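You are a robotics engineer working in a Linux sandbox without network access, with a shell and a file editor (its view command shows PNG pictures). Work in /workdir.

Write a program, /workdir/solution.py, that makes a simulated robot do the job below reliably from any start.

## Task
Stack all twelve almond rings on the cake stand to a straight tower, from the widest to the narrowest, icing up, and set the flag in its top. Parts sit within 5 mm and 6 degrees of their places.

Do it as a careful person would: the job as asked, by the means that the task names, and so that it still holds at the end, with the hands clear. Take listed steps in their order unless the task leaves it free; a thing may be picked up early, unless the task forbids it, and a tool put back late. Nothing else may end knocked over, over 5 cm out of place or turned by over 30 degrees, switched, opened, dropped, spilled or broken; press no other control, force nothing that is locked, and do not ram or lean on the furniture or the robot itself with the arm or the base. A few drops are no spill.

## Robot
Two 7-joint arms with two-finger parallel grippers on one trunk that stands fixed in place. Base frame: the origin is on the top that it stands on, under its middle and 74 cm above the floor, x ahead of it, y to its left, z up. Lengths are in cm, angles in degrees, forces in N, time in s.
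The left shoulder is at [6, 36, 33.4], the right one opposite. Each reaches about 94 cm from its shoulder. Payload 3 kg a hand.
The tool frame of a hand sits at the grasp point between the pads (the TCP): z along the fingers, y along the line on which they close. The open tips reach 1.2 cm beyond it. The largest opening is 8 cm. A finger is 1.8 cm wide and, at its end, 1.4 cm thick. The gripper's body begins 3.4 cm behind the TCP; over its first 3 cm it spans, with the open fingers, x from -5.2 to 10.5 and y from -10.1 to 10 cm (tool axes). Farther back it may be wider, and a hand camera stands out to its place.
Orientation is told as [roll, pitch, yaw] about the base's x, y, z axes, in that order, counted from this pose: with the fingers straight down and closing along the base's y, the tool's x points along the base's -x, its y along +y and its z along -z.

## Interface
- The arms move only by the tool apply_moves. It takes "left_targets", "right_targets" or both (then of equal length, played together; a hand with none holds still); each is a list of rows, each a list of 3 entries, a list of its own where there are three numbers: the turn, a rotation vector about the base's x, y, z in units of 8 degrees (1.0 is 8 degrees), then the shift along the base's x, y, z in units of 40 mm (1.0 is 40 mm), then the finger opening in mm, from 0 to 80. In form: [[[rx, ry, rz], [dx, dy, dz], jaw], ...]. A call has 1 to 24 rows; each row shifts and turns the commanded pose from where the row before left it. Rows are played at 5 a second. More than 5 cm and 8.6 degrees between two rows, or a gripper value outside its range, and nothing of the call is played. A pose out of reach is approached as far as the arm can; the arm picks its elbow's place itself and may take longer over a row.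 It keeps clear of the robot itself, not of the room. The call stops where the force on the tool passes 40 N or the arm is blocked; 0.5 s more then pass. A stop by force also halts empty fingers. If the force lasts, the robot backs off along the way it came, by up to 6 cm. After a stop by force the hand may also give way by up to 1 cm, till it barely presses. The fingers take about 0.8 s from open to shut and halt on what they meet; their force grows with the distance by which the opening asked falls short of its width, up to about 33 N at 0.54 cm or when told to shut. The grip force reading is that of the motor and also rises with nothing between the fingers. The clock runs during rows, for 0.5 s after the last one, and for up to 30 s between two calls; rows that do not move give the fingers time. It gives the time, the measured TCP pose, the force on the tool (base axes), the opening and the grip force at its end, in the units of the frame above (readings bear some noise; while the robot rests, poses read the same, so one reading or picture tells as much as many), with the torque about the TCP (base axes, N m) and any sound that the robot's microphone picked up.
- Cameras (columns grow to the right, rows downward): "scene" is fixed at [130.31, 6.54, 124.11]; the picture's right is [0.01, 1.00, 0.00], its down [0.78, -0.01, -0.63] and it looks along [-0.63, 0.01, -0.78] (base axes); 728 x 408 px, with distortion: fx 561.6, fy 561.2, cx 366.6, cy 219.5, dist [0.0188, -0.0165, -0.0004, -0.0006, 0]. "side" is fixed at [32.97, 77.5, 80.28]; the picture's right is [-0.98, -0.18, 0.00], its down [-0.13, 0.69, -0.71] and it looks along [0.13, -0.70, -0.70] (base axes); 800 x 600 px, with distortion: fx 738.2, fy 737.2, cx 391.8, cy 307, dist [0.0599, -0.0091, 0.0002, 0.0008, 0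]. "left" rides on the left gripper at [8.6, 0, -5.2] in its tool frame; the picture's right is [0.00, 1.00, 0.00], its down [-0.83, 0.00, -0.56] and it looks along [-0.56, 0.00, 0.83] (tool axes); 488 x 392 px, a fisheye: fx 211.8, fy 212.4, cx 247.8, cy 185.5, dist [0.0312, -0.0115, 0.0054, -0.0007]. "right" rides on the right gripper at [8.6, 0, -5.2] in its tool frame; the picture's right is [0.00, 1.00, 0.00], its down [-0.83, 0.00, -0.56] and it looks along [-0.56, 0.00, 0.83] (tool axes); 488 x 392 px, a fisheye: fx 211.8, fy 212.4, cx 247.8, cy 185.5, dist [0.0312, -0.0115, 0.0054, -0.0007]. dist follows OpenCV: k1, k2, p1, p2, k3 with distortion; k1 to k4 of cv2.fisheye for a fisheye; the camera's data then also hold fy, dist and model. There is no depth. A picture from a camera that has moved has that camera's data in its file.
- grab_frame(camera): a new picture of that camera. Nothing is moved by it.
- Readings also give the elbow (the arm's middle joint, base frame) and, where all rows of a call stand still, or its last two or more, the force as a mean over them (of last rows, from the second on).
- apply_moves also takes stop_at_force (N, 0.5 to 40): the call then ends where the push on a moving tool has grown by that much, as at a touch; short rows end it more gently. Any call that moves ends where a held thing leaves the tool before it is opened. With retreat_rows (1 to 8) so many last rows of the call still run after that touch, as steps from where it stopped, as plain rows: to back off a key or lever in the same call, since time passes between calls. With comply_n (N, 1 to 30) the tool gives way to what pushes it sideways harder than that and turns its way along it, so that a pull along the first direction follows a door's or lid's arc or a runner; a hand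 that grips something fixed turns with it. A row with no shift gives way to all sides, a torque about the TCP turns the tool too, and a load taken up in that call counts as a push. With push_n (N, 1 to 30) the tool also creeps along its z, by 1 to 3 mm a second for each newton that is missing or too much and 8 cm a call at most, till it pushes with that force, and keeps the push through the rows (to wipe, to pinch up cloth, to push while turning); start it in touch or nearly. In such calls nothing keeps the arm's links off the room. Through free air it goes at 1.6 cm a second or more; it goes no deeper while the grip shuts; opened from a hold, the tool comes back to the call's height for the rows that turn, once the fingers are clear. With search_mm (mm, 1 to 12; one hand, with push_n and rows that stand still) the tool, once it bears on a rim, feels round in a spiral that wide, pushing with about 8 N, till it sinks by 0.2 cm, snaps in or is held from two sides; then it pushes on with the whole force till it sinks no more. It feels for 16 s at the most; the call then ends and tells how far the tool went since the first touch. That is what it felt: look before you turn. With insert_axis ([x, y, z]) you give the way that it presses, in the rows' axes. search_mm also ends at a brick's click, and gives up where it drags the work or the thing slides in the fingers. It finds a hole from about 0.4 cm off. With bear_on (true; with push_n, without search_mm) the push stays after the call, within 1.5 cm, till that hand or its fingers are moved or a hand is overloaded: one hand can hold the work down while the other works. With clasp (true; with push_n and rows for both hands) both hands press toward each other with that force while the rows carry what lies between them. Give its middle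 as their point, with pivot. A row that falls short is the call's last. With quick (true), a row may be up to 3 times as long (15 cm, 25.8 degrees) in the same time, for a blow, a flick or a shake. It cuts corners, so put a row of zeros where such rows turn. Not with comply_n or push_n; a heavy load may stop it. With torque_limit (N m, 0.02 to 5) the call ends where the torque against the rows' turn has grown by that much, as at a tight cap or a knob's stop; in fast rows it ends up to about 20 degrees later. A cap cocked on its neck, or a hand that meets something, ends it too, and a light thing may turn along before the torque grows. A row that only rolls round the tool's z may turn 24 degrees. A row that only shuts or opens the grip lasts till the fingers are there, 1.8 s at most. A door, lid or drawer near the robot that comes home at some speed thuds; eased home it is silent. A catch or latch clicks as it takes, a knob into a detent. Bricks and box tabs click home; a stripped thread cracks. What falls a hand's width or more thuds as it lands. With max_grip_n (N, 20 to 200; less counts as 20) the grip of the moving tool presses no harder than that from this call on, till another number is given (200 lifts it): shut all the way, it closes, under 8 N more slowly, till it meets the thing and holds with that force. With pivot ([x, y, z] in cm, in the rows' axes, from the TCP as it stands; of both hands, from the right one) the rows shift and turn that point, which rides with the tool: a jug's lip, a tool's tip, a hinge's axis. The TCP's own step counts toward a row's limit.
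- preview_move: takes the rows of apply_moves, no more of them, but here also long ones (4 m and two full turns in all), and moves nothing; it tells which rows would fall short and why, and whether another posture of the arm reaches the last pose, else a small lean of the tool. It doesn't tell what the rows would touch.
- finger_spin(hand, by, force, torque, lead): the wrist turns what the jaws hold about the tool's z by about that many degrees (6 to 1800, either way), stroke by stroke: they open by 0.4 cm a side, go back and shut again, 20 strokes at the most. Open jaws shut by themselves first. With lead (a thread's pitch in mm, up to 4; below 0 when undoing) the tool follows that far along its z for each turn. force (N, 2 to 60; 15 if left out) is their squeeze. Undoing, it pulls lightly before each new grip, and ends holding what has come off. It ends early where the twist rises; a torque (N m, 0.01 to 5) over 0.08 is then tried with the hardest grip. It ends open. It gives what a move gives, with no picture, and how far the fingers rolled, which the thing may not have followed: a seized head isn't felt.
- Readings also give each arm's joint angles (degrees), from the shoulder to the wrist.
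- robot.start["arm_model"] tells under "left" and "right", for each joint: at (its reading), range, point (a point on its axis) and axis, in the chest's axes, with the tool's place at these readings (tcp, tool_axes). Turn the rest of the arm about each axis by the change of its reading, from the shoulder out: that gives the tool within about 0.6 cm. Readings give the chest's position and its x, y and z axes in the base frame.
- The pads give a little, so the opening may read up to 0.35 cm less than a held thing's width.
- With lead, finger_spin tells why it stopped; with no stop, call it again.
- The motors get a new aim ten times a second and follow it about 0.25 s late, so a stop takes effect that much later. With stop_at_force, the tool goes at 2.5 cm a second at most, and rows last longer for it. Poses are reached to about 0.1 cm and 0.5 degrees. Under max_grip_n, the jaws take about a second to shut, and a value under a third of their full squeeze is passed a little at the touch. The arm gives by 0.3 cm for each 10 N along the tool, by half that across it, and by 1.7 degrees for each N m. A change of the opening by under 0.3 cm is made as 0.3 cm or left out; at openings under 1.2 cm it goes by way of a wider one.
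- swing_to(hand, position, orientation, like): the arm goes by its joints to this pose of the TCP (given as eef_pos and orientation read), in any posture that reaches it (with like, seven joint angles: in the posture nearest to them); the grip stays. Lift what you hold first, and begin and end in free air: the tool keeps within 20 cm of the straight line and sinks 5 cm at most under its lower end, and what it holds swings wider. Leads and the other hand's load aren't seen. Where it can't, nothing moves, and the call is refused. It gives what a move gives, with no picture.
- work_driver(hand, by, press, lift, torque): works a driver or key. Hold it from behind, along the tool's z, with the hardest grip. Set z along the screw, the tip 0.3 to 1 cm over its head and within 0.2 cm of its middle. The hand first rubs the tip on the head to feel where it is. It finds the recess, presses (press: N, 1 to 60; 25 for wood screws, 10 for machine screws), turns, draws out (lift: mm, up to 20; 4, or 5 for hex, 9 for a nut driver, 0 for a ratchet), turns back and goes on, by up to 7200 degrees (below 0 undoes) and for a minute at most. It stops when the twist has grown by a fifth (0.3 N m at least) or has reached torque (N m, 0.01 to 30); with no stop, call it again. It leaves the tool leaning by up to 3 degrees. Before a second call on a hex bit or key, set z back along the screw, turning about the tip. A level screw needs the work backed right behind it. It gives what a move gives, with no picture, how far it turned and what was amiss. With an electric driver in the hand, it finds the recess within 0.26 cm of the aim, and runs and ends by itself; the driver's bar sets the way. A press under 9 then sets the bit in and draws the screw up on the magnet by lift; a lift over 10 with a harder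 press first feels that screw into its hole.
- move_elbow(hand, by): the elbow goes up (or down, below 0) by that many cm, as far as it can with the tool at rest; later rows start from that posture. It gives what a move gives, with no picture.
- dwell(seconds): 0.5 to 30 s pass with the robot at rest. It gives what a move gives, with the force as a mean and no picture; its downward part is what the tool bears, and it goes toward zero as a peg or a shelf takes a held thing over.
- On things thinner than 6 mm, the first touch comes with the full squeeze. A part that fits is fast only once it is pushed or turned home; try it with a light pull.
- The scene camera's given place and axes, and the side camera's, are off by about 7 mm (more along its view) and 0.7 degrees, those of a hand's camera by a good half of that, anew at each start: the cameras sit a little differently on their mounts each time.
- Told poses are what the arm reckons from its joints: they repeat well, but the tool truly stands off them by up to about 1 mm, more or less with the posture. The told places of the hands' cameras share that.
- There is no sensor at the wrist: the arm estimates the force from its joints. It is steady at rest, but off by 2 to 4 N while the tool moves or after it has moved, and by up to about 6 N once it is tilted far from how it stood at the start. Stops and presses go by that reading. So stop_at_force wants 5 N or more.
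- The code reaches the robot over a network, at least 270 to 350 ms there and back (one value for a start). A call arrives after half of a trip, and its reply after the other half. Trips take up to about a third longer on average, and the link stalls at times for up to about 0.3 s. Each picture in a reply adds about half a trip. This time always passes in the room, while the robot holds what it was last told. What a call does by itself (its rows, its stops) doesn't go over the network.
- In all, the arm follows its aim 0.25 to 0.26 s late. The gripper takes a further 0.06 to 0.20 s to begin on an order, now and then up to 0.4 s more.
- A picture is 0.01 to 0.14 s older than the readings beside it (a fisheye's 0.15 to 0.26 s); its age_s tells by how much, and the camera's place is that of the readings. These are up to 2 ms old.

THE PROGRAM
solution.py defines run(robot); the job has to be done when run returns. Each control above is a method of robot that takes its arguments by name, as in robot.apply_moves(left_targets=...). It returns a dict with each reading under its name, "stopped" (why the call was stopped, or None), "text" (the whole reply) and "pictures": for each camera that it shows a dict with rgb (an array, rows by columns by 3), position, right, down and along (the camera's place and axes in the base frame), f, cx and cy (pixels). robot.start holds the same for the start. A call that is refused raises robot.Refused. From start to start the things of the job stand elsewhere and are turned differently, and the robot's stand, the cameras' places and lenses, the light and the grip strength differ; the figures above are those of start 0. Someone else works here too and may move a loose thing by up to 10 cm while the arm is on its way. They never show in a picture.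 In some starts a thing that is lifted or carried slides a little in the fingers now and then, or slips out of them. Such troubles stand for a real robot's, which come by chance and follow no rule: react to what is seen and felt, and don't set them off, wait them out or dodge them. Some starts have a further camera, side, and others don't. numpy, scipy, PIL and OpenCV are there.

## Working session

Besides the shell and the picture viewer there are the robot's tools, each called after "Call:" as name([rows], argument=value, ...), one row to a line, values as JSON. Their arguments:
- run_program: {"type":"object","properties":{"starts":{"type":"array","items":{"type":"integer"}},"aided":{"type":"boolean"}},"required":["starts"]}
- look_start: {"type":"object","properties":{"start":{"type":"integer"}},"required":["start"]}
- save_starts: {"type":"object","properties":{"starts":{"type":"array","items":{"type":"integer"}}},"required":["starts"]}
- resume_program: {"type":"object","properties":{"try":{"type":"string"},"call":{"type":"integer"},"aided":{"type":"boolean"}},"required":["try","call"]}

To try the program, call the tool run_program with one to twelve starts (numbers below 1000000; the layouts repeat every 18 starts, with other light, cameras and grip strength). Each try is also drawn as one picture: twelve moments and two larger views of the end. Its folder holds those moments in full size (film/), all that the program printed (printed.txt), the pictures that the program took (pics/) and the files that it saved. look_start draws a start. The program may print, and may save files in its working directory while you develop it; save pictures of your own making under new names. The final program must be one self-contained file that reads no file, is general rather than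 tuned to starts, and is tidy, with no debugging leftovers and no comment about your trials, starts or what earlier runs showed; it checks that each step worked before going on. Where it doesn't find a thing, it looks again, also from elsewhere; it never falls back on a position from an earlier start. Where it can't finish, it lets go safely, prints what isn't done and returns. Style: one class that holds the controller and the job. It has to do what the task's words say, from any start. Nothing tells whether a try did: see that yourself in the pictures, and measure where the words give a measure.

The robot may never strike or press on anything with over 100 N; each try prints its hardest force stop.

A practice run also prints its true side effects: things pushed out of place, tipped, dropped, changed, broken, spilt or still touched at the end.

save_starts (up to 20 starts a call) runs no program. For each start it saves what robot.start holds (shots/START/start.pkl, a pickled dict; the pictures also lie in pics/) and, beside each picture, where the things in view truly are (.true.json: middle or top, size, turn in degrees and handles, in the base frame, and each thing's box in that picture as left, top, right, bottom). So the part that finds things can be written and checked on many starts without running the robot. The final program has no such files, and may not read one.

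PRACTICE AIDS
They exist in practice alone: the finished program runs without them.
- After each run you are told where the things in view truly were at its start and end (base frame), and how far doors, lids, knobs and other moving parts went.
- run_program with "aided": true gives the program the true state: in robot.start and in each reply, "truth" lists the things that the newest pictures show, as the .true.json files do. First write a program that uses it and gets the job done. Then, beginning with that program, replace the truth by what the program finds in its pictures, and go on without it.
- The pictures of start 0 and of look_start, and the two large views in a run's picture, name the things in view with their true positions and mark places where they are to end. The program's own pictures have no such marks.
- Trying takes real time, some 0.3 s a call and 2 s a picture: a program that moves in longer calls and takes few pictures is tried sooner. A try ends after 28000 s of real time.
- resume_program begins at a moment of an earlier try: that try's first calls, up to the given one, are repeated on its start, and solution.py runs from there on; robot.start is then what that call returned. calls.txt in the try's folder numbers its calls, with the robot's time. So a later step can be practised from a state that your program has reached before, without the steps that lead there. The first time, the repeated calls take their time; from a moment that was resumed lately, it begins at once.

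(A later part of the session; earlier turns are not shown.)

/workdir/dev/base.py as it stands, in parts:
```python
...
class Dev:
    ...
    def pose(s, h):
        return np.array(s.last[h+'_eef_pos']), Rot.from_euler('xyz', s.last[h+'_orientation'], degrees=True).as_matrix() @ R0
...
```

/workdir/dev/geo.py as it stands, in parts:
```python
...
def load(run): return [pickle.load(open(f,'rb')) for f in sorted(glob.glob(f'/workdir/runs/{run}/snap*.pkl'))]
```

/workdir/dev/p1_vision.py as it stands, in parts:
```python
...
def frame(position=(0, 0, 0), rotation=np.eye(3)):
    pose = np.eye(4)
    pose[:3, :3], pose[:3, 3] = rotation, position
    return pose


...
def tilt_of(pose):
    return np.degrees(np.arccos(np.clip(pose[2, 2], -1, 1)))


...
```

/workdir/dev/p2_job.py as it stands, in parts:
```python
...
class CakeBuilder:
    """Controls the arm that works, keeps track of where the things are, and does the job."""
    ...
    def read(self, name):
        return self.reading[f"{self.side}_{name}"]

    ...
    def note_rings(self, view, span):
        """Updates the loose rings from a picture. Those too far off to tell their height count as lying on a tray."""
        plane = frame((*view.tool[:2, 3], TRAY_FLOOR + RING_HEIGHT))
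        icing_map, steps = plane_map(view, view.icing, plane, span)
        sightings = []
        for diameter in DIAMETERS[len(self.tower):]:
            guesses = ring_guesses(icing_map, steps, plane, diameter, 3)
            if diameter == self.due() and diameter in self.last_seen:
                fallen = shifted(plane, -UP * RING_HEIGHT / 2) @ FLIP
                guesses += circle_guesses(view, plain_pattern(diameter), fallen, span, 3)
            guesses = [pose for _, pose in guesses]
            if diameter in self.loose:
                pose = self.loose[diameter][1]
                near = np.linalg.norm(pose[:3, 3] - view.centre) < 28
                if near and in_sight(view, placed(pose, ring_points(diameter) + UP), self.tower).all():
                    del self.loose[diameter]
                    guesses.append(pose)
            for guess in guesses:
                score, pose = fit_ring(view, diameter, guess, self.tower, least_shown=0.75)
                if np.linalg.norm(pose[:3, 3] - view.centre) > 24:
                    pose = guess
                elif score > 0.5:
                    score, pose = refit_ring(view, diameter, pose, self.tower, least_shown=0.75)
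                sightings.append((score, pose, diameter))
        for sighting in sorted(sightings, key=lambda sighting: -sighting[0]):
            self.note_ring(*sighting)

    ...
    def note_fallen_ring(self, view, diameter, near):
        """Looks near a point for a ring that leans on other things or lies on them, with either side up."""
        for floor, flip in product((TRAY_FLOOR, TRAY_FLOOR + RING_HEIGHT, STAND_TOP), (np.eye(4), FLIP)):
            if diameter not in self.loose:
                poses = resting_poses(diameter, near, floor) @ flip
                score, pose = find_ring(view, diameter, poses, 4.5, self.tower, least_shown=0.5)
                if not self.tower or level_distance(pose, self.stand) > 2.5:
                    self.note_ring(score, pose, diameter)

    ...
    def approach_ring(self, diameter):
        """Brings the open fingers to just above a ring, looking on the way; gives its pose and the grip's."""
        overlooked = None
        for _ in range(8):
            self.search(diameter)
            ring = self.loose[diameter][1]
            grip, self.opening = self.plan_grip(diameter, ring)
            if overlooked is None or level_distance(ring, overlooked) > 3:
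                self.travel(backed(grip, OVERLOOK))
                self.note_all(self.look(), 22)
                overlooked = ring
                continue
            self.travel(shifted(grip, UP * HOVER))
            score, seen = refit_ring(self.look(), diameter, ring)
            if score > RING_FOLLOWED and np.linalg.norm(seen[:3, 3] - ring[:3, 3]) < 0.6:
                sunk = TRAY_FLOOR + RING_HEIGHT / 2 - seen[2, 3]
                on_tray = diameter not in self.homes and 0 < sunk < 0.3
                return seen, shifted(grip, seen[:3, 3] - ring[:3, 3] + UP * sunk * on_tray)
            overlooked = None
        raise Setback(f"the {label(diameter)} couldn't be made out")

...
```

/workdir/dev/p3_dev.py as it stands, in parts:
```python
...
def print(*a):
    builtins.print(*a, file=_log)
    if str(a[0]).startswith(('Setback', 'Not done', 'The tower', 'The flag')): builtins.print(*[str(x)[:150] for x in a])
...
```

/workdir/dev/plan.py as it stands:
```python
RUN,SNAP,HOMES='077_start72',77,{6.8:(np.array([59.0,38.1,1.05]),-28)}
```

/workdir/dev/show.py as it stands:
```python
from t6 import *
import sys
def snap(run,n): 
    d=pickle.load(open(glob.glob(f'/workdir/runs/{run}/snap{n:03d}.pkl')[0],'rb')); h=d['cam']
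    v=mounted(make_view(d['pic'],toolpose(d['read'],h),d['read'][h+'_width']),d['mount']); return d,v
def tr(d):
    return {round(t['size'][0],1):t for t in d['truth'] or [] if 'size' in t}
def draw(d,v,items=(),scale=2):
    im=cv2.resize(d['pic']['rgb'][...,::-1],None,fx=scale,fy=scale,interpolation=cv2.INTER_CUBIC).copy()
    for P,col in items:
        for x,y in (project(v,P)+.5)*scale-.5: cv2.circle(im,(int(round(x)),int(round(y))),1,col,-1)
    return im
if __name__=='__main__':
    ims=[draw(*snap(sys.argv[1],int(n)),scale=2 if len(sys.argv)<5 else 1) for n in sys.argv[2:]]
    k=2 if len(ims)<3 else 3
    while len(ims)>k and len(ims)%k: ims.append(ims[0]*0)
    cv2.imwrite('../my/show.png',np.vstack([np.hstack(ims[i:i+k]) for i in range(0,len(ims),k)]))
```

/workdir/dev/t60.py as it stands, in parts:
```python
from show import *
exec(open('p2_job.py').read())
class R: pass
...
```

```bash
cd /workdir/dev; python3 - <<'E'
s=open('p2_job.py').read()
for old,new in [('''                if np.linalg.norm(pose[:3, 3] - view.centre) > 24:
''','''                if np.linalg.norm(pose[:3, 3] - view.centre) > 24 and diameter not in self.homes:
'''),
('''        """Updates the loose rings from a picture. Those too far off to tell their height count as lying on a tray."""
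''','''        """Updates the loose rings from a picture. One never lifted and too far off to tell lies flat on its tray."""
'''),
('''                overlooked = ring
                continue
''','''                self.note_fallen_ring(self.view, diameter, ring[:3, 3])
                overlooked = ring if diameter in self.loose else None
                continue
'''),
('''        """Looks near a point for a ring that leans on other things or lies on them, with either side up."""
''','''        """Looks near a point for a missing ring that leans on other things or lies on them, with either side up."""
''')]:
    assert s.count(old)==1,old; s=s.replace(old,new)
open('p2_job.py','w').write(s)
E
cat t6.py | head -20; cat > t67.py <<'E'
from show import *
import time
class R: start=pickle.load(open('/workdir/shots/17/start.pkl','rb'))
for first,second in ((23,24),(25,27),(28,30),(31,33)):
  for homes in ({13.2:0},{}):
    s=CakeBuilder(R); d,v=snap('082_start93',first); s.tower,s.stand=d['tower'],d['stand']; s.homes=homes; s.last_seen[13.2]=np.zeros(3)
    s.note_rings(v,34); sc,p=s.loose[13.2]; print(first,bool(homes),round(sc,2),p[:3,3].round(1),round(tilt_of(p)),end=' -> ')
    d,v=snap('082_start93',second); s.note_rings(v,22); t=time.time(); print(13.2 in s.loose,end=' '); s.note_fallen_ring(v,13.2,p[:3,3])
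    sc,p=s.loose.get(13.2,(0,frame())); print(round(sc,2),p[:3,3].round(1),round(tilt_of(p)),round(time.time()-t),'true',tr(d)[13.2]['centre'],tr(d)[13.2].get('tilt'))
E
timeout 500 python3 t67.py
```

```text
from p1_vision import *
import pickle, json, time, glob
def toolpose(d,h): return frame(d[h+'_eef_pos'],Rotation.from_euler('xyz',d[h+'_orientation'],degrees=True).as_matrix()@TOOL_DOWN)
def truth(i):
    T={}
    for f in glob.glob(f'/workdir/shots/{i}/pics/*.true.json'):
        for t in json.load(open(f))['things']: T[t['size'][0]]=t
    return T
if __name__=='__main__':
  for i in range(18):
    d=pickle.load(open(f'/workdir/shots/{i}/start.pkl','rb')); T=truth(i); h='right' if i==12 else 'left'
    t0=time.time(); v=make_view(d['pictures'][h],toolpose(d,h),8)
    plane=frame((*d[h+'_eef_pos'][:2],1.7)); m,st=plane_map(v,v.icing,plane,36); line=''
    for D in DIAMETERS:
        g=ring_guesses(m,st,plane,D,2); q,p,sz=max([(*fit_ring(v,D,p),sz) for sz,p in g],key=lambda f:f[0])
        e=np.linalg.norm(p[:2,3]-T[D]['centre'][:2])
        line+=' %s%.2f/%02d'%('*' if e<1.5 else ' ',q,sz*1000)
    q,p=find_stand(v,plane[:2,3],30)
    line+=' st %.2f %.1f'%(q,np.linalg.norm(p[:2,3]-T[19.0]['centre'][:2]))
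    for c,o in pink_blobs(v):Traceback (most recent call last):
  File "/workdir/dev/t67.py", line 6, in <module>
    s=CakeBuilder(R); d,v=snap('082_start93',first); s.tower,s.stand=d['tower'],d['stand']; s.homes=homes; s.last_seen[13.2]=np.zeros(3)
      ^^^^^^^^^^^
NameError: name 'CakeBuilder' is not defined
```

```bash
cd /workdir/dev; sed -i 's/^import time$/import time; exec(open("p2_job.py").read())/' t67.py; timeout 550 python3 t67.py
```

```text
23 True 0.95 [61.2 30.5  2.3] 10 -> True 0.95 [61.2 30.5  2.3] 10 0 true [61.2, 30.5, 2.2] 10
23 False 0.95 [61.1 30.6  1. ] 0 -> False 0.96 [61.2 30.5  2.1] 10 9 true [61.2, 30.5, 2.2] 10
25 True 0.94 [61.2 30.5  2.2] 10 -> False 0.98 [60.4 30.7  1.8] 7 8 true [60.4, 30.6, 1.8] 7
25 False 0.93 [61.2 30.5  1. ] 0 -> False 0.98 [60.4 30.7  1.8] 7 9 true [60.4, 30.6, 1.8] 7
28 True 0.93 [60.4 30.6  1.9] 7 -> True 0.99 [60.4 30.6  1.8] 7 0 true [60.4, 30.6, 1.8] 7
28 False 0.93 [60.4 30.6  1. ] 0 -> False 0.99 [60.4 30.6  1.8] 7 9 true [60.4, 30.6, 1.8] 7
31 True 0.97 [60.4 30.6  1.8] 6 -> True 0.99 [60.4 30.7  1.8] 7 0 true [60.4, 30.6, 1.8] 7
31 False 0.96 [60.4 30.6  1. ] 0 -> False 0.99 [60.4 30.7  1.8] 7 8 true [60.4, 30.6, 1.8] 7
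```

```bash
cd /workdir/dev; cat inject.py | cut -c1-220; echo "SALT,DROP_P,DROP_SHARE=7,0.35,0.7" > plan.py; cat p1_vision.py p2_job.py p3_dev.py plan.py inject.py > ../solution.py
```

```text
import sys
_rng = None
_old_apply = Spy.apply_moves
def _apply(s, **k):
    global _rng
    if _rng is None: _rng = np.random.default_rng(int(abs(s.start['left_eef_pos'][0] * 100 + s.start['left_eef_pos'][1] * 7000)) + SALT)
    h = 'left' if 'left_targets' in k else 'right'; rows = k[h + '_targets']; load = s.job.load
    names = [f.name for f in traceback.extract_stack()]
    if load and load.name != FLAG and 'carry_to' in names and len(rows) > 7 and s.job.tries == 0 and _rng.random() < DROP_P:
        n = int(_rng.integers(0, len(rows) * DROP_SHARE))
        rows = [[r[0], r[1], min(80, 10 * load.freed_at + 8) if i >= n else r[2]] for i, r in enumerate(rows[:n + 3])]
        builtins.print('INJECT', load.name, n, len(k[h + '_targets'])); print('INJECT', load.name, n)
        o = dict(_old_apply(s, **{h + '_targets': rows})); o['stopped'] = 'the held thing left the tool (injected)'
        return o
    return _old_apply(s, **k)
Spy.apply_moves = _apply
CALL_LIMIT, TIME_LIMIT = 1500, 2400
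```

Call:
run_program(starts=[93,84,85,86,87,88,89,90], aided=true)

```text
start 93: the program ran to its end; ended at 700 s after 463 calls; force stops 0; side effects: none; picture: runs/083_start93/film.png
truly, at the start (base frame, cm): china cake stand middle [37.1, 6.7, 1.7], turned 45.0 degrees; almond ring middle [9.3, -14.8, 1.1], turned 48.0 degrees; almond ring middle [60.9, 35.9, 1.1], turned 75.0 degrees; almond ring middle [29.2, -13.4, 1.1], turned 122.0 degrees; almond ring middle [59.1, 16.3, 1.1], turned 149.0 degrees; almond ring middle [71.1, 24.9, 1.1], turned -174.0 degrees; almond ring middle [18.6, -2.2, 1.1], turned -127.0 degrees; almond ring middle [48.4, 28.8, 1.1], turned -100.0 degrees; almond ring middle [19.4, -24.9, 1.1], turned 165.0 degrees; almond ring middle [9.3, -14.8, 1.1], turned -16.0 degrees; almond ring middle [60.9, 35.9, 1.1], turned 11.0 degrees; almond ring middle [29.2, -13.4, 1.1], turned 58.0 degrees; almond ring middle [59.1, 16.3, 1.1], turned 85.0 degrees; marzipan top with flag middle [50.5, 19.7, 4.2], turned 48.0 degrees; almond ring tray middle [59.3, 26.1, 0.7], turned 38.0 degrees; almond ring sheet middle [18.8, -14.2, 0.4], turned 48.0 degrees
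truly, at the end (base frame, cm): china cake stand middle [37.1, 6.7, 1.7], turned 45.0 degrees; almond ring middle [37.1, 6.7, 4.1], turned 100.0 degrees; almond ring middle [37.2, 6.7, 5.4], turned 61.0 degrees; almond ring middle [37.1, 6.7, 6.7], turned 87.0 degrees; almond ring middle [37.1, 6.8, 8.0], turned 144.0 degrees; almond ring middle [37.2, 6.8, 9.3], turned 156.0 degrees; almond ring middle [37.1, 6.8, 10.5], turned -90.0 degrees; almond ring middle [37.2, 6.7, 11.8], turned -133.0 degrees; almond ring middle [37.2, 6.7, 13.1], turned 160.0 degrees; almond ring middle [37.1, 6.7, 14.4], turned -1.0 degrees; almond ring middle [37.1, 6.7, 15.7], turned -29.0 degrees; almond ring middle [37.2, 6.7, 17.0], turned 73.0 degrees; almond ring middle [37.1, 6.7, 18.3], turned 55.0 degrees; marzipan top with flag middle [38.5, 7.4, 21.8], turned 27.0 degrees; almond ring sheet middle [18.8, -14.2, 0.4], turned 48.0 degrees; almond ring tray middle [59.3, 26.1, 0.7], turned 38.0 degrees
INJECT 12.4 7 12
Setback: the move was cut short (the held thing left the tool (injected)).
INJECT 13.2 4 8
Setback: the move was cut short (the held thing left the tool (injected)).
INJECT 11.6 4 14
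Setback: the move was cut short (the held thing left the tool (injected)).
INJECT 8.4 12 21
Setback: the move was cut short (the held thing left the tool (injected)).
INJECT 7.6 8 20
Setback: the move was cut short (the held thing left the tool (injected)).
The flag is 24.43 cm and 0.8 degrees off its place.
The flag is 0.17 cm and 0.7 degrees off its place.
The tower stands and the flag is set.

start 84: the program ran to its end; ended at 705 s after 446 calls; force stops 0; side effects: none; picture: runs/083_start84/film.png
truly, at the start (base frame, cm): china cake stand middle [36.0, -12.7, 1.7], turned 129.0 degrees; almond ring middle [60.3, -39.9, 1.1], turned 130.0 degrees; almond ring middle [9.6, 11.9, 1.1], turned 175.0 degrees; almond ring middle [61.6, -20.0, 1.1], turned -156.0 degrees; almond ring middle [29.2, 13.4, 1.1], turned -111.0 degrees; almond ring middle [18.7, 23.9, 1.1], turned -74.0 degrees; almond ring middle [49.0, -29.0, 1.1], turned -45.0 degrees; almond ring middle [18.8, 0.8, 1.1], turned 0.0 degrees; almond ring middle [72.1, -29.9, 1.1], turned 127.0 degrees; almond ring middle [60.3, -39.9, 1.1], turned 66.0 degrees; almond ring middle [9.6, 11.9, 1.1], turned 111.0 degrees; almond ring middle [61.6, -20.0, 1.1], turned 140.0 degrees; almond ring middle [29.2, 13.4, 1.1], turned -175.0 degrees; marzipan top with flag middle [27.4, 4.5, 4.2], turned 148.0 degrees; almond ring sheet middle [60.9, -30.4, 0.4], turned 130.0 degrees
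truly, at the end (base frame, cm): china cake stand middle [36.0, -12.7, 1.7], turned 129.0 degrees; almond ring middle [36.0, -12.7, 4.1], turned 145.0 degrees; almond ring middle [36.0, -12.8, 5.4], turned 125.0 degrees; almond ring middle [36.0, -12.7, 6.7], turned -134.0 degrees; almond ring middle [35.9, -12.8, 8.0], turned -128.0 degrees; almond ring middle [35.9, -12.7, 9.3], turned -27.0 degrees; almond ring middle [36.0, -12.7, 10.5], turned -22.0 degrees; almond ring middle [35.9, -12.7, 11.8], turned -20.0 degrees; almond ring middle [35.9, -12.8, 13.1], turned 111.0 degrees; almond ring middle [36.0, -12.7, 14.4], turned 101.0 degrees; almond ring middle [35.9, -12.7, 15.7], turned 55.0 degrees; almond ring middle [36.0, -12.7, 17.0], turned 159.0 degrees; almond ring middle [35.9, -12.7, 18.3], turned 110.0 degrees; marzipan top with flag middle [35.1, -11.2, 21.8], turned 119.0 degrees; almond ring sheet middle [60.9, -30.4, 0.4], turned 130.0 degrees
truly, parts that move: pink cake box left front ear turns from 90 (shut) to 0 (open) degrees: -0 at the start, -0 to -0 on the way, -0 at the end; pink cake box right front ear turns from 90 (shut) to 0 (open) degrees: -0 at the start, -0 to -0 on the way, -0 at the end
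INJECT 14.0 5 20
Setback: the move was cut short (the held thing left the tool (injected)).
Setback: the move was cut short (stopped in row 4 (right hand): the held thing left the tool; the commanded pose is now the measured one).
INJECT 10.0 2 15
Setback: the move was cut short (the held thing left the tool (injected)).
INJECT 9.2 2 14
Setback: the move was cut short (the held thing left the tool (injected)).
INJECT 8.4 4 21
Setback: the move was cut short (the held thing left the tool (injected)).
The flag is 24.94 cm and 0.8 degrees off its place.
The flag is 0.17 cm and 2.2 degrees off its place.
The tower stands and the flag is set.

start 85: the program ran to its end; ended at 1210 s after 559 calls; force stops 0; side effects: ringcake ring6 broken; picture: runs/083_start85/film.png
truly, at the start (base frame, cm): china cake stand middle [36.2, 11.7, 1.7], turned 46.0 degrees; almond ring middle [7.5, -15.7, 1.1], turned 50.0 degrees; almond ring middle [58.5, 38.2, 1.1], turned 84.0 degrees; almond ring middle [27.3, -13.5, 1.1], turned 124.0 degrees; almond ring middle [59.9, 18.5, 1.1], turned 158.0 degrees; almond ring middle [70.4, 29.0, 1.1], turned -165.0 degrees; almond ring middle [16.2, -2.7, 1.1], turned -125.0 degrees; almond ring middle [46.1, 28.1, 1.1], turned -52.0 degrees; almond ring middle [18.0, -27.1, 1.1], turned -51.0 degrees; almond ring middle [7.5, -15.7, 1.1], turned -14.0 degrees; almond ring middle [58.5, 38.2, 1.1], turned 20.0 degrees; almond ring middle [27.3, -13.5, 1.1], turned 60.0 degrees; almond ring middle [59.9, 18.5, 1.1], turned 94.0 degrees; marzipan top with flag middle [51.0, 20.5, 4.2], turned 57.0 degrees; almond ring tray middle [58.6, 28.3, 0.7], turned 47.0 degrees
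truly, at the end (base frame, cm): china cake stand middle [36.2, 11.7, 1.7], turned 46.0 degrees; almond ring middle [36.2, 11.8, 4.1], turned -130.0 degrees; almond ring middle [36.2, 11.9, 5.4], turned 141.0 degrees; almond ring middle [36.2, 11.7, 6.7], turned -97.0 degrees; almond ring middle [36.1, 11.7, 8.0], turned 132.0 degrees; almond ring middle [36.2, 11.8, 9.3], turned 171.0 degrees; almond ring middle [36.1, 11.8, 10.6], turned -88.0 degrees; almond ring middle [1432.0, -74.1, -6073.4], turned -27.0 degrees; almond ring middle [17.9, -27.3, 1.1], turned -51.0 degrees; almond ring middle [7.0, -16.3, 1.1], turned -13.0 degrees; almond ring middle [58.5, 38.5, 1.1], turned 20.0 degrees; almond ring middle [27.7, -13.7, 1.1], turned 60.0 degrees; almond ring middle [59.6, 18.0, 1.1], turned 95.0 degrees; marzipan top with flag middle [51.0, 20.4, 4.2], turned 59.0 degrees; almond ring tray middle [58.6, 28.3, 0.7], turned 47.0 degrees
truly, parts that move: pink cake box left front ear turns from 90 (shut) to 0 (open) degrees: -0 at the start, -0 to -0 on the way, -0 at the end
INJECT 12.4 8 14
Setback: the move was cut short (the held thing left the tool (injected)).
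Setback: the 13.2 cm ring doesn't sit right.
Setback: the 13.2 cm ring doesn't sit right.
Setback: the 13.2 cm ring doesn't sit right.
Setback: the move was cut short (stopped in row 4 (left hand): the force on the tool changed by as much as was asked; the commanded pose now lies on t
Setback: the 13.2 cm ring doesn't sit right.
Setback: the 13.2 cm ring doesn't sit right.
INJECT 12.4 2 9
Setback: the move was cut short (the held thing left the tool (injected)).
INJECT 10.0 9 17
Setback: the move was cut short (the held thing left the tool (injected)).
INJECT 9.2 6 15
Setback: the move was cut short (the held thing left the tool (injected)).
Setback: no clear pose is in reach.
Setback: no clear pose is in reach.
Setback: the 9.2 cm ring couldn't be made out.
Setback: no clear pose is in reach.
Setback: no clear pose is in reach.
Setback: no clear pose is in reach.
Setback: no clear pose is in reach.
Not done: 6 rings aren't stacked, and the flag isn't set.

start 86: the program ran to its end; ended at 564 s after 376 calls; force stops 0; side effects: none; picture: runs/083_start86/film.png
truly, at the start (base frame, cm): china cake stand middle [37.1, 6.7, 1.7], turned 45.0 degrees; almond ring middle [8.7, -14.2, 1.1], turned 39.0 degrees; almond ring middle [58.9, 34.2, 1.1], turned 92.0 degrees; almond ring middle [28.6, -15.8, 1.1], turned 113.0 degrees; almond ring middle [63.0, 15.0, 1.1], turned 166.0 degrees; almond ring middle [72.0, 26.8, 1.1], turned -157.0 degrees; almond ring middle [19.8, -3.1, 1.1], turned -136.0 degrees; almond ring middle [49.1, 23.7, 1.1], turned -83.0 degrees; almond ring middle [16.9, -27.4, 1.1], turned -62.0 degrees; almond ring middle [8.7, -14.2, 1.1], turned -25.0 degrees; almond ring middle [58.9, 34.2, 1.1], turned 28.0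 degrees; almond ring middle [28.6, -15.8, 1.1], turned 49.0 degrees; almond ring middle [63.0, 15.0, 1.1], turned 102.0 degrees; marzipan top with flag middle [53.9, 15.6, 4.2], turned 65.0 degrees; almond ring tray middle [60.3, 24.4, 0.7], turned 55.0 degrees
truly, at the end (base frame, cm): china cake stand middle [37.1, 6.7, 1.7], turned 45.0 degrees; almond ring middle [37.1, 6.7, 4.1], turned 109.0 degrees; almond ring middle [37.1, 6.7, 5.4], turned 47.0 degrees; almond ring middle [37.2, 6.7, 6.7], turned 135.0 degrees; almond ring middle [37.1, 6.7, 8.0], turned 141.0 degrees; almond ring middle [37.2, 6.7, 9.3], turned 121.0 degrees; almond ring middle [37.1, 6.7, 10.5], turned -106.0 degrees; almond ring middle [37.1, 6.6, 11.8], turned -125.0 degrees; almond ring middle [37.1, 6.7, 13.1], turned -47.0 degrees; almond ring middle [37.2, 6.7, 14.4], turned 17.0 degrees; almond ring middle [37.1, 6.7, 15.7], turned -20.0 degrees; almond ring middle [37.1, 6.7, 17.0], turned 76.0 degrees; almond ring middle [37.1, 6.7, 18.3], turned 140.0 degrees; marzipan top with flag middle [38.2, 7.7, 21.8], turned 44.0 degrees; almond ring sheet middle [18.2, -15.0, 0.4], turned 39.0 degrees
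INJECT 10.8 15 24
Setback: the move was cut short (the held thing left the tool (injected)).
INJECT 9.2 8 14
Setback: the move was cut short (the held thing left the tool (injected)).
The flag is 25.00 cm and 0.0 degrees off its place.
The flag is 0.22 cm and 0.9 degrees off its place.
The tower stands and the flag is set.

start 87: the program ran to its end; ended at 589 s after 364 calls; force stops 0; side effects: none; picture: runs/083_start87/film.png
truly, at the start (base frame, cm): china cake stand middle [38.2, 7.4, 1.7], turned 43.0 degrees; almond ring middle [10.7, -17.4, 1.1], turned 51.0 degrees; almond ring middle [58.8, 36.9, 1.1], turned 82.0 degrees; almond ring middle [30.5, -15.0, 1.1], turned 125.0 degrees; almond ring middle [59.7, 17.2, 1.1], turned 156.0 degrees; almond ring middle [70.5, 27.4, 1.1], turned -167.0 degrees; almond ring middle [19.3, -4.3, 1.1], turned -124.0 degrees; almond ring middle [47.4, 28.2, 1.1], turned -93.0 degrees; almond ring middle [21.3, -28.7, 1.1], turned -50.0 degrees; almond ring middle [10.7, -17.4, 1.1], turned -13.0 degrees; almond ring middle [58.8, 36.9, 1.1], turned 18.0 degrees; almond ring middle [30.5, -15.0, 1.1], turned 61.0 degrees; almond ring middle [59.7, 17.2, 1.1], turned 92.0 degrees; marzipan top with flag middle [50.8, 19.4, 4.2], turned 55.0 degrees; almond ring tray middle [58.6, 27.0, 0.7], turned 45.0 degrees; almond ring sheet middle [20.1, -16.3, 0.4], turned 51.0 degrees
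truly, at the end (base frame, cm): china cake stand middle [38.2, 7.4, 1.7], turned 43.0 degrees; almond ring middle [38.2, 7.5, 4.1], turned 109.0 degrees; almond ring middle [38.3, 7.4, 5.4], turned 49.0 degrees; almond ring middle [38.2, 7.4, 6.7], turned 134.0 degrees; almond ring middle [38.2, 7.5, 8.0], turned 142.0 degrees; almond ring middle [38.2, 7.5, 9.3], turned 176.0 degrees; almond ring middle [38.2, 7.5, 10.5], turned -89.0 degrees; almond ring middle [38.3, 7.4, 11.8], turned -130.0 degrees; almond ring middle [38.2, 7.3, 13.1], turned -11.0 degrees; almond ring middle [38.1, 7.3, 14.4], turned 25.0 degrees; almond ring middle [38.2, 7.4, 15.7], turned -25.0 degrees; almond ring middle [38.2, 7.5, 17.0], turned 87.0 degrees; almond ring middle [38.2, 7.4, 18.3], turned 70.0 degrees; marzipan top with flag middle [39.3, 8.4, 21.8], turned 43.0 degrees; almond ring sheet middle [20.1, -16.3, 0.4], turned 51.0 degrees; almond ring tray middle [58.6, 27.0, 0.7], turned 45.0 degrees
INJECT 13.2 4 21
Setback: the move was cut short (the held thing left the tool (injected)).
INJECT 10.8 12 19
Setback: the move was cut short (the held thing left the tool (injected)).
The flag is 23.61 cm and 0.5 degrees off its place.
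The flag is 0.24 cm and 1.3 degrees off its place.
The tower stands and the flag is set.

start 88: the program ran to its end; ended at 730 s after 444 calls; force stops 0; side effects: none; picture: runs/083_start88/film.png
truly, at the start (base frame, cm): china cake stand middle [39.6, 8.4, 1.7], turned 44.0 degrees; almond ring middle [8.9, -16.5, 1.1], turned 52.0 degrees; almond ring middle [61.9, 34.9, 1.1], turned 88.0 degrees; almond ring middle [28.7, -13.5, 1.1], turned 126.0 degrees; almond ring middle [64.7, 15.4, 1.1], turned 162.0 degrees; almond ring middle [74.5, 26.5, 1.1], turned -161.0 degrees; almond ring middle [17.2, -3.2, 1.1], turned -123.0 degrees; almond ring middle [51.4, 25.1, 1.1], turned -87.0 degrees; almond ring middle [19.9, -27.5, 1.1], turned -49.0 degrees; almond ring middle [8.9, -16.5, 1.1], turned -12.0 degrees; almond ring middle [61.9, 34.9, 1.1], turned 24.0 degrees; almond ring middle [28.7, -13.5, 1.1], turned 62.0 degrees; almond ring middle [64.7, 15.4, 1.1], turned 98.0 degrees; marzipan top with flag middle [55.6, 16.7, 4.2], turned 61.0 degrees; almond ring tray middle [62.7, 25.0, 0.7], turned 51.0 degrees; almond ring sheet middle [18.3, -15.1, 0.4], turned 52.0 degrees
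truly, at the end (base frame, cm): china cake stand middle [39.6, 8.4, 1.7], turned 44.0 degrees; almond ring middle [39.6, 8.4, 4.1], turned 85.0 degrees; almond ring middle [39.5, 8.4, 5.4], turned 37.0 degrees; almond ring middle [39.6, 8.4, 6.7], turned 151.0 degrees; almond ring middle [39.6, 8.4, 8.0], turned 147.0 degrees; almond ring middle [39.6, 8.4, 9.3], turned 160.0 degrees; almond ring middle [39.6, 8.5, 10.5], turned -84.0 degrees; almond ring middle [39.5, 8.4, 11.8], turned -118.0 degrees; almond ring middle [39.5, 8.4, 13.1], turned -20.0 degrees; almond ring middle [39.6, 8.3, 14.4], turned 60.0 degrees; almond ring middle [39.5, 8.3, 15.7], turned -20.0 degrees; almond ring middle [39.6, 8.4, 17.0], turned 103.0 degrees; almond ring middle [39.5, 8.4, 18.3], turned 130.0 degrees; marzipan top with flag middle [40.7, 9.5, 21.8], turned 45.0 degrees; almond ring tray middle [62.7, 25.0, 0.7], turned 51.0 degrees; almond ring sheet middle [18.3, -15.1, 0.4], turned 52.0 degrees
truly, parts that move: pink cake box left inner wall turns from 90 (shut) to 0 (open) degrees: 0 at the start, 0 to 0 on the way, 0 at the end; pink cake box left front ear turns from 90 (shut) to 0 (open) degrees: -0 at the start, -0 to -0 on the way, -0 at the end
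INJECT 14.0 7 18
Setback: the move was cut short (the held thing left the tool (injected)).
INJECT 10.8 0 20
Setback: the move was cut short (the held thing left the tool (injected)).
INJECT 8.4 4 23
Setback: the move was cut short (the held thing left the tool (injected)).
INJECT 7.6 4 22
Setback: the move was cut short (the held thing left the tool (injected)).
INJECT 6.0 1 17
Setback: the move was cut short (the held thing left the tool (injected)).
The flag is 24.20 cm and 0.9 degrees off its place.
The flag is 0.21 cm and 1.3 degrees off its place.
The tower stands and the flag is set.

start 89: the program ran to its end; ended at 685 s after 437 calls; force stops 0; side effects: none; picture: runs/083_start89/film.png
truly, at the start (base frame, cm): china cake stand middle [37.1, 6.7, 1.7], turned 45.0 degrees; almond ring middle [10.2, -16.3, 1.1], turned 45.0 degrees; almond ring middle [60.5, 35.7, 1.1], turned 74.0 degrees; almond ring middle [30.1, -16.0, 1.1], turned 119.0 degrees; almond ring middle [58.5, 16.1, 1.1], turned 148.0 degrees; almond ring middle [70.6, 24.6, 1.1], turned -175.0 degrees; almond ring middle [20.2, -4.2, 1.1], turned -130.0 degrees; almond ring middle [47.9, 28.7, 1.1], turned -101.0 degrees; almond ring middle [20.7, -28.6, 1.1], turned 62.0 degrees; almond ring middle [10.2, -16.3, 1.1], turned -19.0 degrees; almond ring middle [60.5, 35.7, 1.1], turned 10.0 degrees; almond ring middle [30.1, -16.0, 1.1], turned 55.0 degrees; almond ring middle [58.5, 16.1, 1.1], turned 84.0 degrees; marzipan top with flag middle [50.0, 19.6, 4.2], turned 47.0 degrees; almond ring tray middle [58.8, 25.9, 0.7], turned 37.0 degrees; almond ring sheet middle [19.7, -16.2, 0.4], turned 45.0 degrees
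truly, at the end (base frame, cm): china cake stand middle [37.1, 6.7, 1.7], turned 45.0 degrees; almond ring middle [37.1, 6.7, 4.1], turned 41.0 degrees; almond ring middle [37.1, 6.7, 5.4], turned 18.0 degrees; almond ring middle [37.0, 6.7, 6.7], turned 77.0 degrees; almond ring middle [37.1, 6.7, 8.0], turned -174.0 degrees; almond ring middle [37.1, 6.8, 9.3], turned 145.0 degrees; almond ring middle [37.1, 6.7, 10.5], turned -101.0 degrees; almond ring middle [37.1, 6.7, 11.8], turned -140.0 degrees; almond ring middle [37.1, 6.7, 13.1], turned 97.0 degrees; almond ring middle [37.2, 6.7, 14.4], turned 22.0 degrees; almond ring middle [37.1, 6.6, 15.7], turned -35.0 degrees; almond ring middle [37.1, 6.7, 17.0], turned 81.0 degrees; almond ring middle [37.2, 6.8, 18.3], turned 55.0 degrees; marzipan top with flag middle [38.5, 7.5, 21.8], turned 28.0 degrees; almond ring sheet middle [19.7, -16.2, 0.4], turned 45.0 degrees; almond ring tray middle [58.8, 25.9, 0.7], turned 37.0 degrees
Setback: the move was cut short (stopped in row 4 (left hand): the held thing left the tool; the commanded pose is now the measured one).
INJECT 12.4 8 13
Setback: the move was cut short (the held thing left the tool (injected)).
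INJECT 11.6 7 14
Setback: the move was cut short (the held thing left the tool (injected)).
INJECT 9.2 0 15
Setback: the move was cut short (the held thing left the tool (injected)).
The flag is 24.12 cm and 0.9 degrees off its place.
The flag is 0.12 cm and 1.4 degrees off its place.
The tower stands and the flag is set.

start 90: the program ran to its end; ended at 754 s after 479 calls; force stops 0; side effects: none; picture: runs/083_start90/film.png
truly, at the start (base frame, cm): china cake stand middle [38.6, 6.0, 1.7], turned 133.0 degrees; almond ring middle [12.3, -18.0, 1.1], turned 49.0 degrees; almond ring middle [58.7, 38.1, 1.1], turned 86.0 degrees; almond ring middle [32.2, -16.2, 1.1], turned 123.0 degrees; almond ring middle [60.7, 18.5, 1.1], turned 160.0 degrees; almond ring middle [70.9, 29.3, 1.1], turned -163.0 degrees; almond ring middle [21.4, -5.2, 1.1], turned -126.0 degrees; almond ring middle [47.9, 28.7, 1.1], turned -89.0 degrees; almond ring middle [22.6, -29.6, 1.1], turned -52.0 degrees; almond ring middle [12.3, -18.0, 1.1], turned -15.0 degrees; almond ring middle [58.7, 38.1, 1.1], turned 22.0 degrees; almond ring middle [32.2, -16.2, 1.1], turned 59.0 degrees; almond ring middle [60.7, 18.5, 1.1], turned 96.0 degrees; marzipan top with flag middle [51.7, 20.2, 4.2], turned 59.0 degrees; almond ring tray middle [59.1, 28.2, 0.7], turned 49.0 degrees
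truly, at the end (base frame, cm): china cake stand middle [38.6, 6.0, 1.7], turned 133.0 degrees; almond ring middle [38.6, 6.0, 4.1], turned 82.0 degrees; almond ring middle [38.6, 5.9, 5.4], turned 1.0 degrees; almond ring middle [38.6, 5.9, 6.7], turned 137.0 degrees; almond ring middle [38.6, 5.9, 8.0], turned 146.0 degrees; almond ring middle [38.6, 6.0, 9.3], turned 155.0 degrees; almond ring middle [38.6, 5.9, 10.5], turned -109.0 degrees; almond ring middle [38.5, 5.9, 11.8], turned -114.0 degrees; almond ring middle [38.5, 5.9, 13.1], turned -19.0 degrees; almond ring middle [38.6, 5.9, 14.4], turned 37.0 degrees; almond ring middle [38.6, 5.9, 15.7], turned -20.0 degrees; almond ring middle [38.6, 5.9, 17.0], turned 67.0 degrees; almond ring middle [38.6, 5.9, 18.3], turned 60.0 degrees; marzipan top with flag middle [39.8, 7.1, 21.8], turned 44.0 degrees; almond ring sheet middle [21.7, -17.2, 0.4], turned 49.0 degrees
truly, parts that move: pink cake box left inner wall turns from 90 (shut) to 0 (open) degrees: 0 at the start, 0 to 0 on the way, 0 at the end; pink cake box left front ear turns from 90 (shut) to 0 (open) degrees: -0 at the start, -0 to -0 on the way, -0 at the end
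INJECT 14.0 7 17
Setback: the move was cut short (the held thing left the tool (injected)).
INJECT 13.2 6 21
Setback: the move was cut short (the held thing left the tool (injected)).
INJECT 12.4 4 13
Setback: the move was cut short (the held thing left the tool (injected)).
Setback: the move was cut short (stopped in row 4 (left hand): the held thing left the tool; the commanded pose is now the measured one).
INJECT 9.2 3 18
Setback: the move was cut short (the held thing left the tool (injected)).
Setback: the move was cut short (stopped in row 4 (left hand): the held thing left the tool; the commanded pose is now the measured one).
INJECT 5.2 2 16
Setback: the move was cut short (the held thing left the tool (injected)).
The flag is 24.91 cm and 0.2 degrees off its place.
The flag is 0.09 cm and 0.8 degrees off its place.
The tower stands and the flag is set.
```

```bash
cd /workdir/dev; f=../runs/083_start85/log.txt; n=$(grep -n "^INJECT" $f | head -1 | cut -d: -f1); m=$(grep -n "^INJECT" $f | sed -n 2p | cut -d: -f1); sed -n "$((n-14)),$((m))p" $f | grep "TRUE\|Setback\|^The\|==\|!!\|INJECT\|STAND\|approach_ring refit\|place_ring refit" | sed 's/ q \[.*//; s/ F \[.*//; s/np.float64//; s/array//' | cut -c1-130 | head -90
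```

```text
    approach_ring refit_ring 0.96 (([ 27.18, -13.64,   1.02]), (0.2))
      TRUE 6.0 [27.3, -13.5, 1.1] -> [27.8, -13.4, 1.1] tilt 0 yaw 60.0
      TRUE 12.4 [27.2, -13.6, 1.1] -> [27.2, -13.6, 4.0] tilt 0 yaw 123.0
INJECT 12.4 8
      TRUE 13.2 [36.1, 11.7, 5.4] -> [36.9, 12.9, 5.4] tilt 0 yaw 36.0
      TRUE 12.4 [27.2, -13.6, 4.0] -> [33.0, 5.0, 4.7] tilt 32 yaw 141.0
Setback: the move was cut short (the held thing left the tool (injected)).
      TRUE 12.4 [33.0, 5.0, 4.7] -> [32.8, 4.7, 4.5] tilt 34 yaw 141.0
      TRUE 12.4 [32.8, 4.8, 4.5] -> [31.2, 1.0, 3.1] tilt 24 yaw 139.0
The 13.2 cm ring is 1.40 cm and 0.2 degrees off its place.
== ring 13.2
    approach_ring refit_ring 0.97 (([36.85, 12.78,  5.32]), (0.2))
      TRUE 13.2 [36.8, 12.9, 5.4] -> [36.8, 12.9, 8.3] tilt 0 yaw 35.0
      TRUE 13.2 [36.8, 12.9, 8.3] -> [42.5, 6.2, 13.0] tilt 6 yaw 38.0
      TRUE 13.2 [42.5, 6.2, 13.0] -> [36.2, 11.7, 6.9] tilt 0 yaw 32.0
      TRUE 12.4 [31.2, 1.0, 3.1] -> [30.9, 1.3, 3.1] tilt 24 yaw 144.0
      TRUE 13.2 [36.2, 11.7, 6.8] -> [36.2, 11.7, 6.1] tilt 6 yaw 32.0
   !! 193.4 stopped in row 3 (left hand): the force on the tool changed by as much as was asked; the commanded pose now lies on th
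    place_ring refit_ring 1.0 (([36.27, 11.61,  5.89]), (5.8))
The 13.2 cm ring is 0.57 cm and 5.8 degrees off its place.
Setback: the 13.2 cm ring doesn't sit right.
The 13.2 cm ring is 0.53 cm and 5.7 degrees off its place.
== ring 13.2
    approach_ring refit_ring 0.94 (([36.24, 11.66,  5.91]), (5.7))
      TRUE 13.2 [36.4, 11.8, 5.9] -> [36.3, 11.9, 8.9] tilt 5 yaw 31.0
      TRUE 13.2 [36.3, 11.9, 8.9] -> [31.0, 5.2, 13.0] tilt 6 yaw 67.0
      TRUE 13.2 [31.0, 5.2, 13.0] -> [36.3, 11.8, 7.0] tilt 0 yaw 62.0
      TRUE 13.2 [36.2, 11.7, 7.0] -> [36.2, 11.7, 6.3] tilt 4 yaw 62.0
      TRUE 13.2 [36.2, 11.7, 6.3] -> [36.2, 11.7, 6.0] tilt 6 yaw 62.0
    place_ring refit_ring 0.97 (([36.09, 11.68,  5.9 ]), (5.7))
The 13.2 cm ring is 0.55 cm and 5.7 degrees off its place.
Setback: the 13.2 cm ring doesn't sit right.
The 13.2 cm ring is 0.53 cm and 5.6 degrees off its place.
== ring 13.2
    approach_ring refit_ring 0.95 (([36.13, 11.66,  5.94]), (5.8))
      TRUE 13.2 [36.2, 11.8, 6.0] -> [36.1, 11.8, 9.0] tilt 6 yaw 62.0
      TRUE 13.2 [36.1, 11.8, 9.0] -> [42.4, 6.2, 13.0] tilt 5 yaw 62.0
      TRUE 13.2 [42.4, 6.2, 13.0] -> [36.2, 11.8, 6.9] tilt 0 yaw 86.0
      TRUE 13.2 [36.2, 11.8, 6.9] -> [36.1, 11.7, 6.3] tilt 8 yaw 86.0
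      TRUE 13.2 [36.2, 11.8, 6.4] -> [36.4, 12.2, 5.6] tilt 3 yaw 87.0
      TRUE 13.2 [36.4, 12.2, 5.6] -> [36.2, 12.5, 5.4] tilt 0 yaw 86.0
    place_ring refit_ring 0.98 (([36.18, 12.34,  5.28]), (0.1))
The 13.2 cm ring is 0.71 cm and 0.1 degrees off its place.
Setback: the 13.2 cm ring doesn't sit right.
The 13.2 cm ring is 0.73 cm and 0.4 degrees off its place.
== ring 13.2
    approach_ring refit_ring 0.95 (([36.14, 12.33,  5.29]), (0.1))
   !! 307.7 stopped in row 4 (left hand): the force on the tool changed by as much as was asked; the commanded pose now lies on th
Setback: the move was cut short (stopped in row 4 (left hand): the force on the tool changed by as much as was asked; the commande
The 13.2 cm ring is 0.76 cm and 0.1 degrees off its place.
== ring 13.2
    approach_ring refit_ring 0.94 (([36.14, 12.37,  5.28]), (0.3))
      TRUE 13.2 [36.1, 12.4, 5.4] -> [36.1, 12.4, 8.3] tilt 0 yaw 85.0
      TRUE 13.2 [36.1, 12.4, 8.3] -> [31.0, 5.0, 13.2] tilt 20 yaw 17.0
      TRUE 13.2 [31.0, 5.0, 13.2] -> [36.1, 11.7, 6.9] tilt 0 yaw 86.0
The 14.0 cm ring is 0.08 cm and 0.3 degrees off its place.
      TRUE 13.2 [36.1, 11.7, 6.9] -> [36.2, 11.7, 6.2] tilt 2 yaw 86.0
      TRUE 13.2 [36.2, 11.7, 6.2] -> [36.2, 11.7, 5.9] tilt 5 yaw 86.0
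    place_ring refit_ring 0.98 (([36.12, 11.63,  5.77]), (4.6))
The 13.2 cm ring is 0.42 cm and 4.6 degrees off its place.
Setback: the 13.2 cm ring doesn't sit right.
The 13.2 cm ring is 0.44 cm and 4.9 degrees off its place.
== ring 13.2
    approach_ring refit_ring 0.97 (([36.21, 11.6 ,  5.82]), (4.9))
      TRUE 13.2 [36.2, 11.7, 5.9] -> [36.2, 11.8, 8.8] tilt 5 yaw 87.0
      TRUE 13.2 [36.2, 11.8, 8.8] -> [42.4, 6.3, 12.9] tilt 7 yaw 78.0
      TRUE 13.2 [42.4, 6.3, 12.9] -> [36.1, 11.7, 6.9] tilt 0 yaw 118.0
The 14.0 cm ring is 0.04 cm and 0.2 degrees off its place.
      TRUE 13.2 [36.2, 11.7, 6.9] -> [36.2, 11.7, 6.1] tilt 5 yaw 117.0
   !! 387.5 stopped in row 3 (left hand): the force on the tool changed by as much as was asked; the commanded pose now lies on th
      TRUE 13.2 [36.2, 11.6, 6.1] -> [36.3, 11.7, 5.8] tilt 4 yaw 117.0
      TRUE 13.2 [36.3, 11.7, 5.8] -> [36.4, 12.1, 5.4] tilt 0 yaw 117.0
    place_ring refit_ring 0.97 (([36.42, 11.95,  5.26]), (0.1))
The 13.2 cm ring is 0.46 cm and 0.1 degrees off its place.
Setback: the 13.2 cm ring doesn't sit right.
The 13.2 cm ring is 0.48 cm and 0.2 degrees off its place.
== ring 13.2
    approach_ring refit_ring 0.97 (([36.39, 11.97,  5.31]), (0.2))
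      TRUE 13.2 [36.3, 12.1, 5.4] -> [36.3, 12.1, 8.3] tilt 0 yaw 118.0
      TRUE 13.2 [36.3, 12.1, 8.3] -> [42.4, 6.4, 13.1] tilt 20 yaw 102.0
      TRUE 13.2 [42.4, 6.4, 13.1] -> [36.1, 11.8, 6.8] tilt 0 yaw 141.0
The 14.0 cm ring is 0.06 cm and 0.2 degrees off its place.
      TRUE 13.2 [36.1, 11.8, 6.8] -> [36.1, 11.7, 6.0] tilt 0 yaw 141.0
   !! 432.7 stopped in row 2 (left hand): the force on the tool changed by as much as was asked; the commanded pose now lies on th
      TRUE 13.2 [36.1, 11.7, 5.9] -> [36.2, 11.9, 5.4] tilt 0 yaw 141.0
    place_ring refit_ring 0.99 (([36.16, 11.8 ,  5.3 ]), (0.3))
The 13.2 cm ring is 0.18 cm and 0.3 degrees off its place.
== ring 12.4
    approach_ring refit_ring 0.89 (([31.92,  0.07,  2.94]), (22.8))
      TRUE 12.4 [31.9, 0.1, 3.0] -> [31.8, 0.0, 5.9] tilt 23 yaw 150.0
```

```bash
cd /workdir/dev; f=../runs/083_start85/log.txt; n=$(grep -n "^INJECT 9.2" $f | head -1 | cut -d: -f1); sed -n "$((n-4)),$((n+75))p" $f | grep -v "^      pv\|check_tower find" | sed 's/ q \[.*//; s/ F \[.*//; s/np.float64//; s/array//' | cut -c1-130
```

```text
      TRUE 9.2 [51.6, 30.3, 1.1] -> [51.6, 30.3, 4.0] tilt 0 yaw -38.0
      mv#426 t689 4 [47.94, 29.82, 4.79] [-0.2, 0.2, -83.5] w 1.66 9.1
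      snap 107 ['carry_to', 'see_held_ring']
    see_held_ring follow_ring 0.96 (([51.55, 30.22,  3.98]), (0.3))
INJECT 9.2 6
      TRUE 9.2 [51.6, 30.3, 4.0] -> [1432.0, -74.1, -6073.4] tilt 20 yaw -27.0
   !! 692.7 None | heard crash | clock: 692.7
      mv#430 t693 9 [37.4, 17.37, 13.84] [0.2, -0.1, -68.3] w 3.25 0.1
Setback: the move was cut short (the held thing left the tool (injected)).
      mv#431 t694 4 [37.43, 17.35, 13.83] [-0.1, -0.1, -68.3] w 2.54 0.0
      mv#432 t696 3 [37.43, 17.36, 13.82] [-0.1, -0.1, -68.3] w 3.04 0.0
      mv#433 t698 5 [37.43, 17.33, 19.81] [-0.1, 0.0, -68.3] w 3.04 0.0
      mv#435 t701 8 [36.78, 5.36, 20.33] [0.1, 20.2, -84.0] w 3.04 0.1
      snap 108 ['check_tower', 'look_down_at']
The 10.0 cm ring is 0.20 cm and 0.6 degrees off its place.
== ring 9.2
      mv#438 t706 7 [42.9, 12.72, 22.16] [-0.1, 20.1, -71.7] w 3.04 0.1
      snap 109 ['search', 'look_down_at']
      seen 7.6(7.1,-16.2) 6.8(58.5,38.4) 6.0(27.6,-13.7) 5.2(59.5,18.1) | stand [36.1 11.6] | flag (([50. , 18.9,  2. ]), 60, 0.63
    note_fallen_ring find_ring 0.35 (([40.81, 16.88,  5.35]), (36.1))
    note_fallen_ring find_ring 0.56 (([40.02, 15.57,  6.14]), (145.2))
    note_fallen_ring find_ring 0.35 (([40.72, 16.85,  5.42]), (38.2))
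    note_fallen_ring find_ring 0.68 (([40.98, 15.61, 10.39]), (127.1))
    note_fallen_ring find_ring 0.35 (([41.18, 16.69,  6.6 ]), (50.8))
    note_fallen_ring find_ring 0.69 (([40.98, 15.68, 10.59]), (126.1))
      mv#441 t739 7 [52.32, 12.96, 22.01] [0.2, 20.3, -66.6] w 3.04 0.0
      snap 110 ['search', 'look_down_at']
      seen 7.6(7.1,-16.2) 6.8(58.5,38.4) 6.0(27.6,-13.7) 5.2(59.5,18.1) | stand [36.1 11.6] | flag (([50. , 18.9,  2. ]), 60, 0.63
    note_fallen_ring find_ring 0.23 (([40.82, 14.72,  5.49]), (24.8))
    note_fallen_ring find_ring 0.77 (([41.64,  9.63,  7.85]), (120.4))
      mv#443 t759 20 [68.76, 52.87, 35.01] [0.0, -0.1, 14.9] w 3.04 0.0
      mv#444 t761 elbow [68.76, 52.85, 35.03] [0.0, -0.1, 14.9] w 3.04 0.0
      mv#446 t767 24 [48.82, 4.42, 24.6] [0.2, 0.2, 147.5] w 2.35 0.0
      mv#447 t769 7 [38.13, 11.73, 21.74] [-0.1, 0.2, -177.3] w 2.35 0.1
      snap 111 ['calibrate', 'calibrate']
    calibrate find_stand 1.0 (([36.51, 11.72,  3.04]), (0.0))
      mv#450 t773 12 [29.89, 9.66, 21.21] [0.0, 33.8, 147.7] w 2.35 0.0
      snap 112 ['calibrate', 'calibrate']
    calibrate find_stand 0.84 (([36.59, 11.45,  3.23]), (0.0))
      mv#453 t777 9 [42.84, 16.56, 19.56] [20.8, 14.7, 125.3] w 2.35 0.0
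      snap 113 ['calibrate', 'calibrate']
    calibrate find_stand 0.75 (([36.23, 11.34,  3.15]), (0.0))
      mv#456 t782 14 [27.89, 13.16, 19.61] [-20.5, 14.6, 79.9] w 2.35 0.0
      snap 114 ['calibrate', 'calibrate']
    calibrate find_stand 0.99 (([36.21, 11.38,  3.07]), (0.0))
      mv#459 t786 10 [42.6, 10.81, 21.09] [0.0, 33.9, 42.6] w 2.35 0.1
      snap 115 ['calibrate', 'calibrate']
    calibrate find_stand 1.0 (([35.76, 11.5 ,  3.27]), (0.0))
      mv#462 t790 13 [35.0, 11.62, 21.85] [0.1, 5.1, 2.4] w 2.35 0.1
      snap 116 ['calibrate', 'calibrate']
    calibrate find_stand 1.0 (([35.84, 11.84,  3.05]), (0.0))
mount [-0.5  -0.09 -0.07 -0.03  0.26 -0.2 ]
      mv#464 t796 24 [69.28, -38.1, 33.11] [0.1, 1.0, -11.5] w 2.35 0.1
      mv#465 t798 7 [68.76, -52.85, 35.05] [0.0, 0.0, -14.5] w 2.35 0.0
      mv#466 t800 elbow [68.76, -52.85, 35.04] [0.0, 0.0, -14.5] w 2.35 0.2
Setback: no clear pose is in reach.
      mv#467 t802 3 [68.78, 52.81, 35.03] [0.0, -0.1, 14.9] w 3.55 0.0
      mv#468 t804 5 [68.82, 52.8, 41.04] [0.0, -0.1, 14.9] w 3.55 0.0
      mv#469 t805 3 [68.79, 52.82, 36.03] [0.0, -0.1, 14.9] w 3.55 0.1
      mv#470 t810 swing [55.0, 0.02, 36.0] [0.1, -0.2, -81.3] w 3.55 0.0
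      mv#472 t814 11 [36.66, 5.37, 20.42] [-0.1, 20.3, -84.0] w 3.55 0.1
      snap 117 ['check_tower', 'look_down_at']
The 10.0 cm ring is 0.16 cm and 0.4 degrees off its place.
== ring 9.2
      mv#475 t819 6 [42.59, 3.36, 22.18] [-0.1, 20.2, -81.3] w 3.55 0.1
      snap 118 ['search', 'look_down_at']
      seen 7.6(7.1,-16.2) 6.8(58.5,38.4) 6.0(27.6,-13.7) 5.2(59.5,18.1) | stand [36.1 11.6] | flag (([50. , 18.9,  2. ]), 60, 0.63
    note_fallen_ring find_ring 0.39 (([38.21, 20.52,  3.9 ]), (32.9))
    note_fallen_ring find_ring 0.69 (([39.09,  6.72,  9.93]), (111.5))
    note_fallen_ring find_ring 0.3 (([43.22, 14.  ,  7.99]), (55.1))
    note_fallen_ring find_ring 0.69 (([39.26,  7.06, 10.5 ]), (116.0))
    note_fallen_ring find_ring 0.37 (([43.42, 20.  ,  7.15]), (35.9))
    note_fallen_ring find_ring 0.73 (([41.03, 13.98, 10.  ]), (108.7))
Setback: no clear pose is in reach.
```

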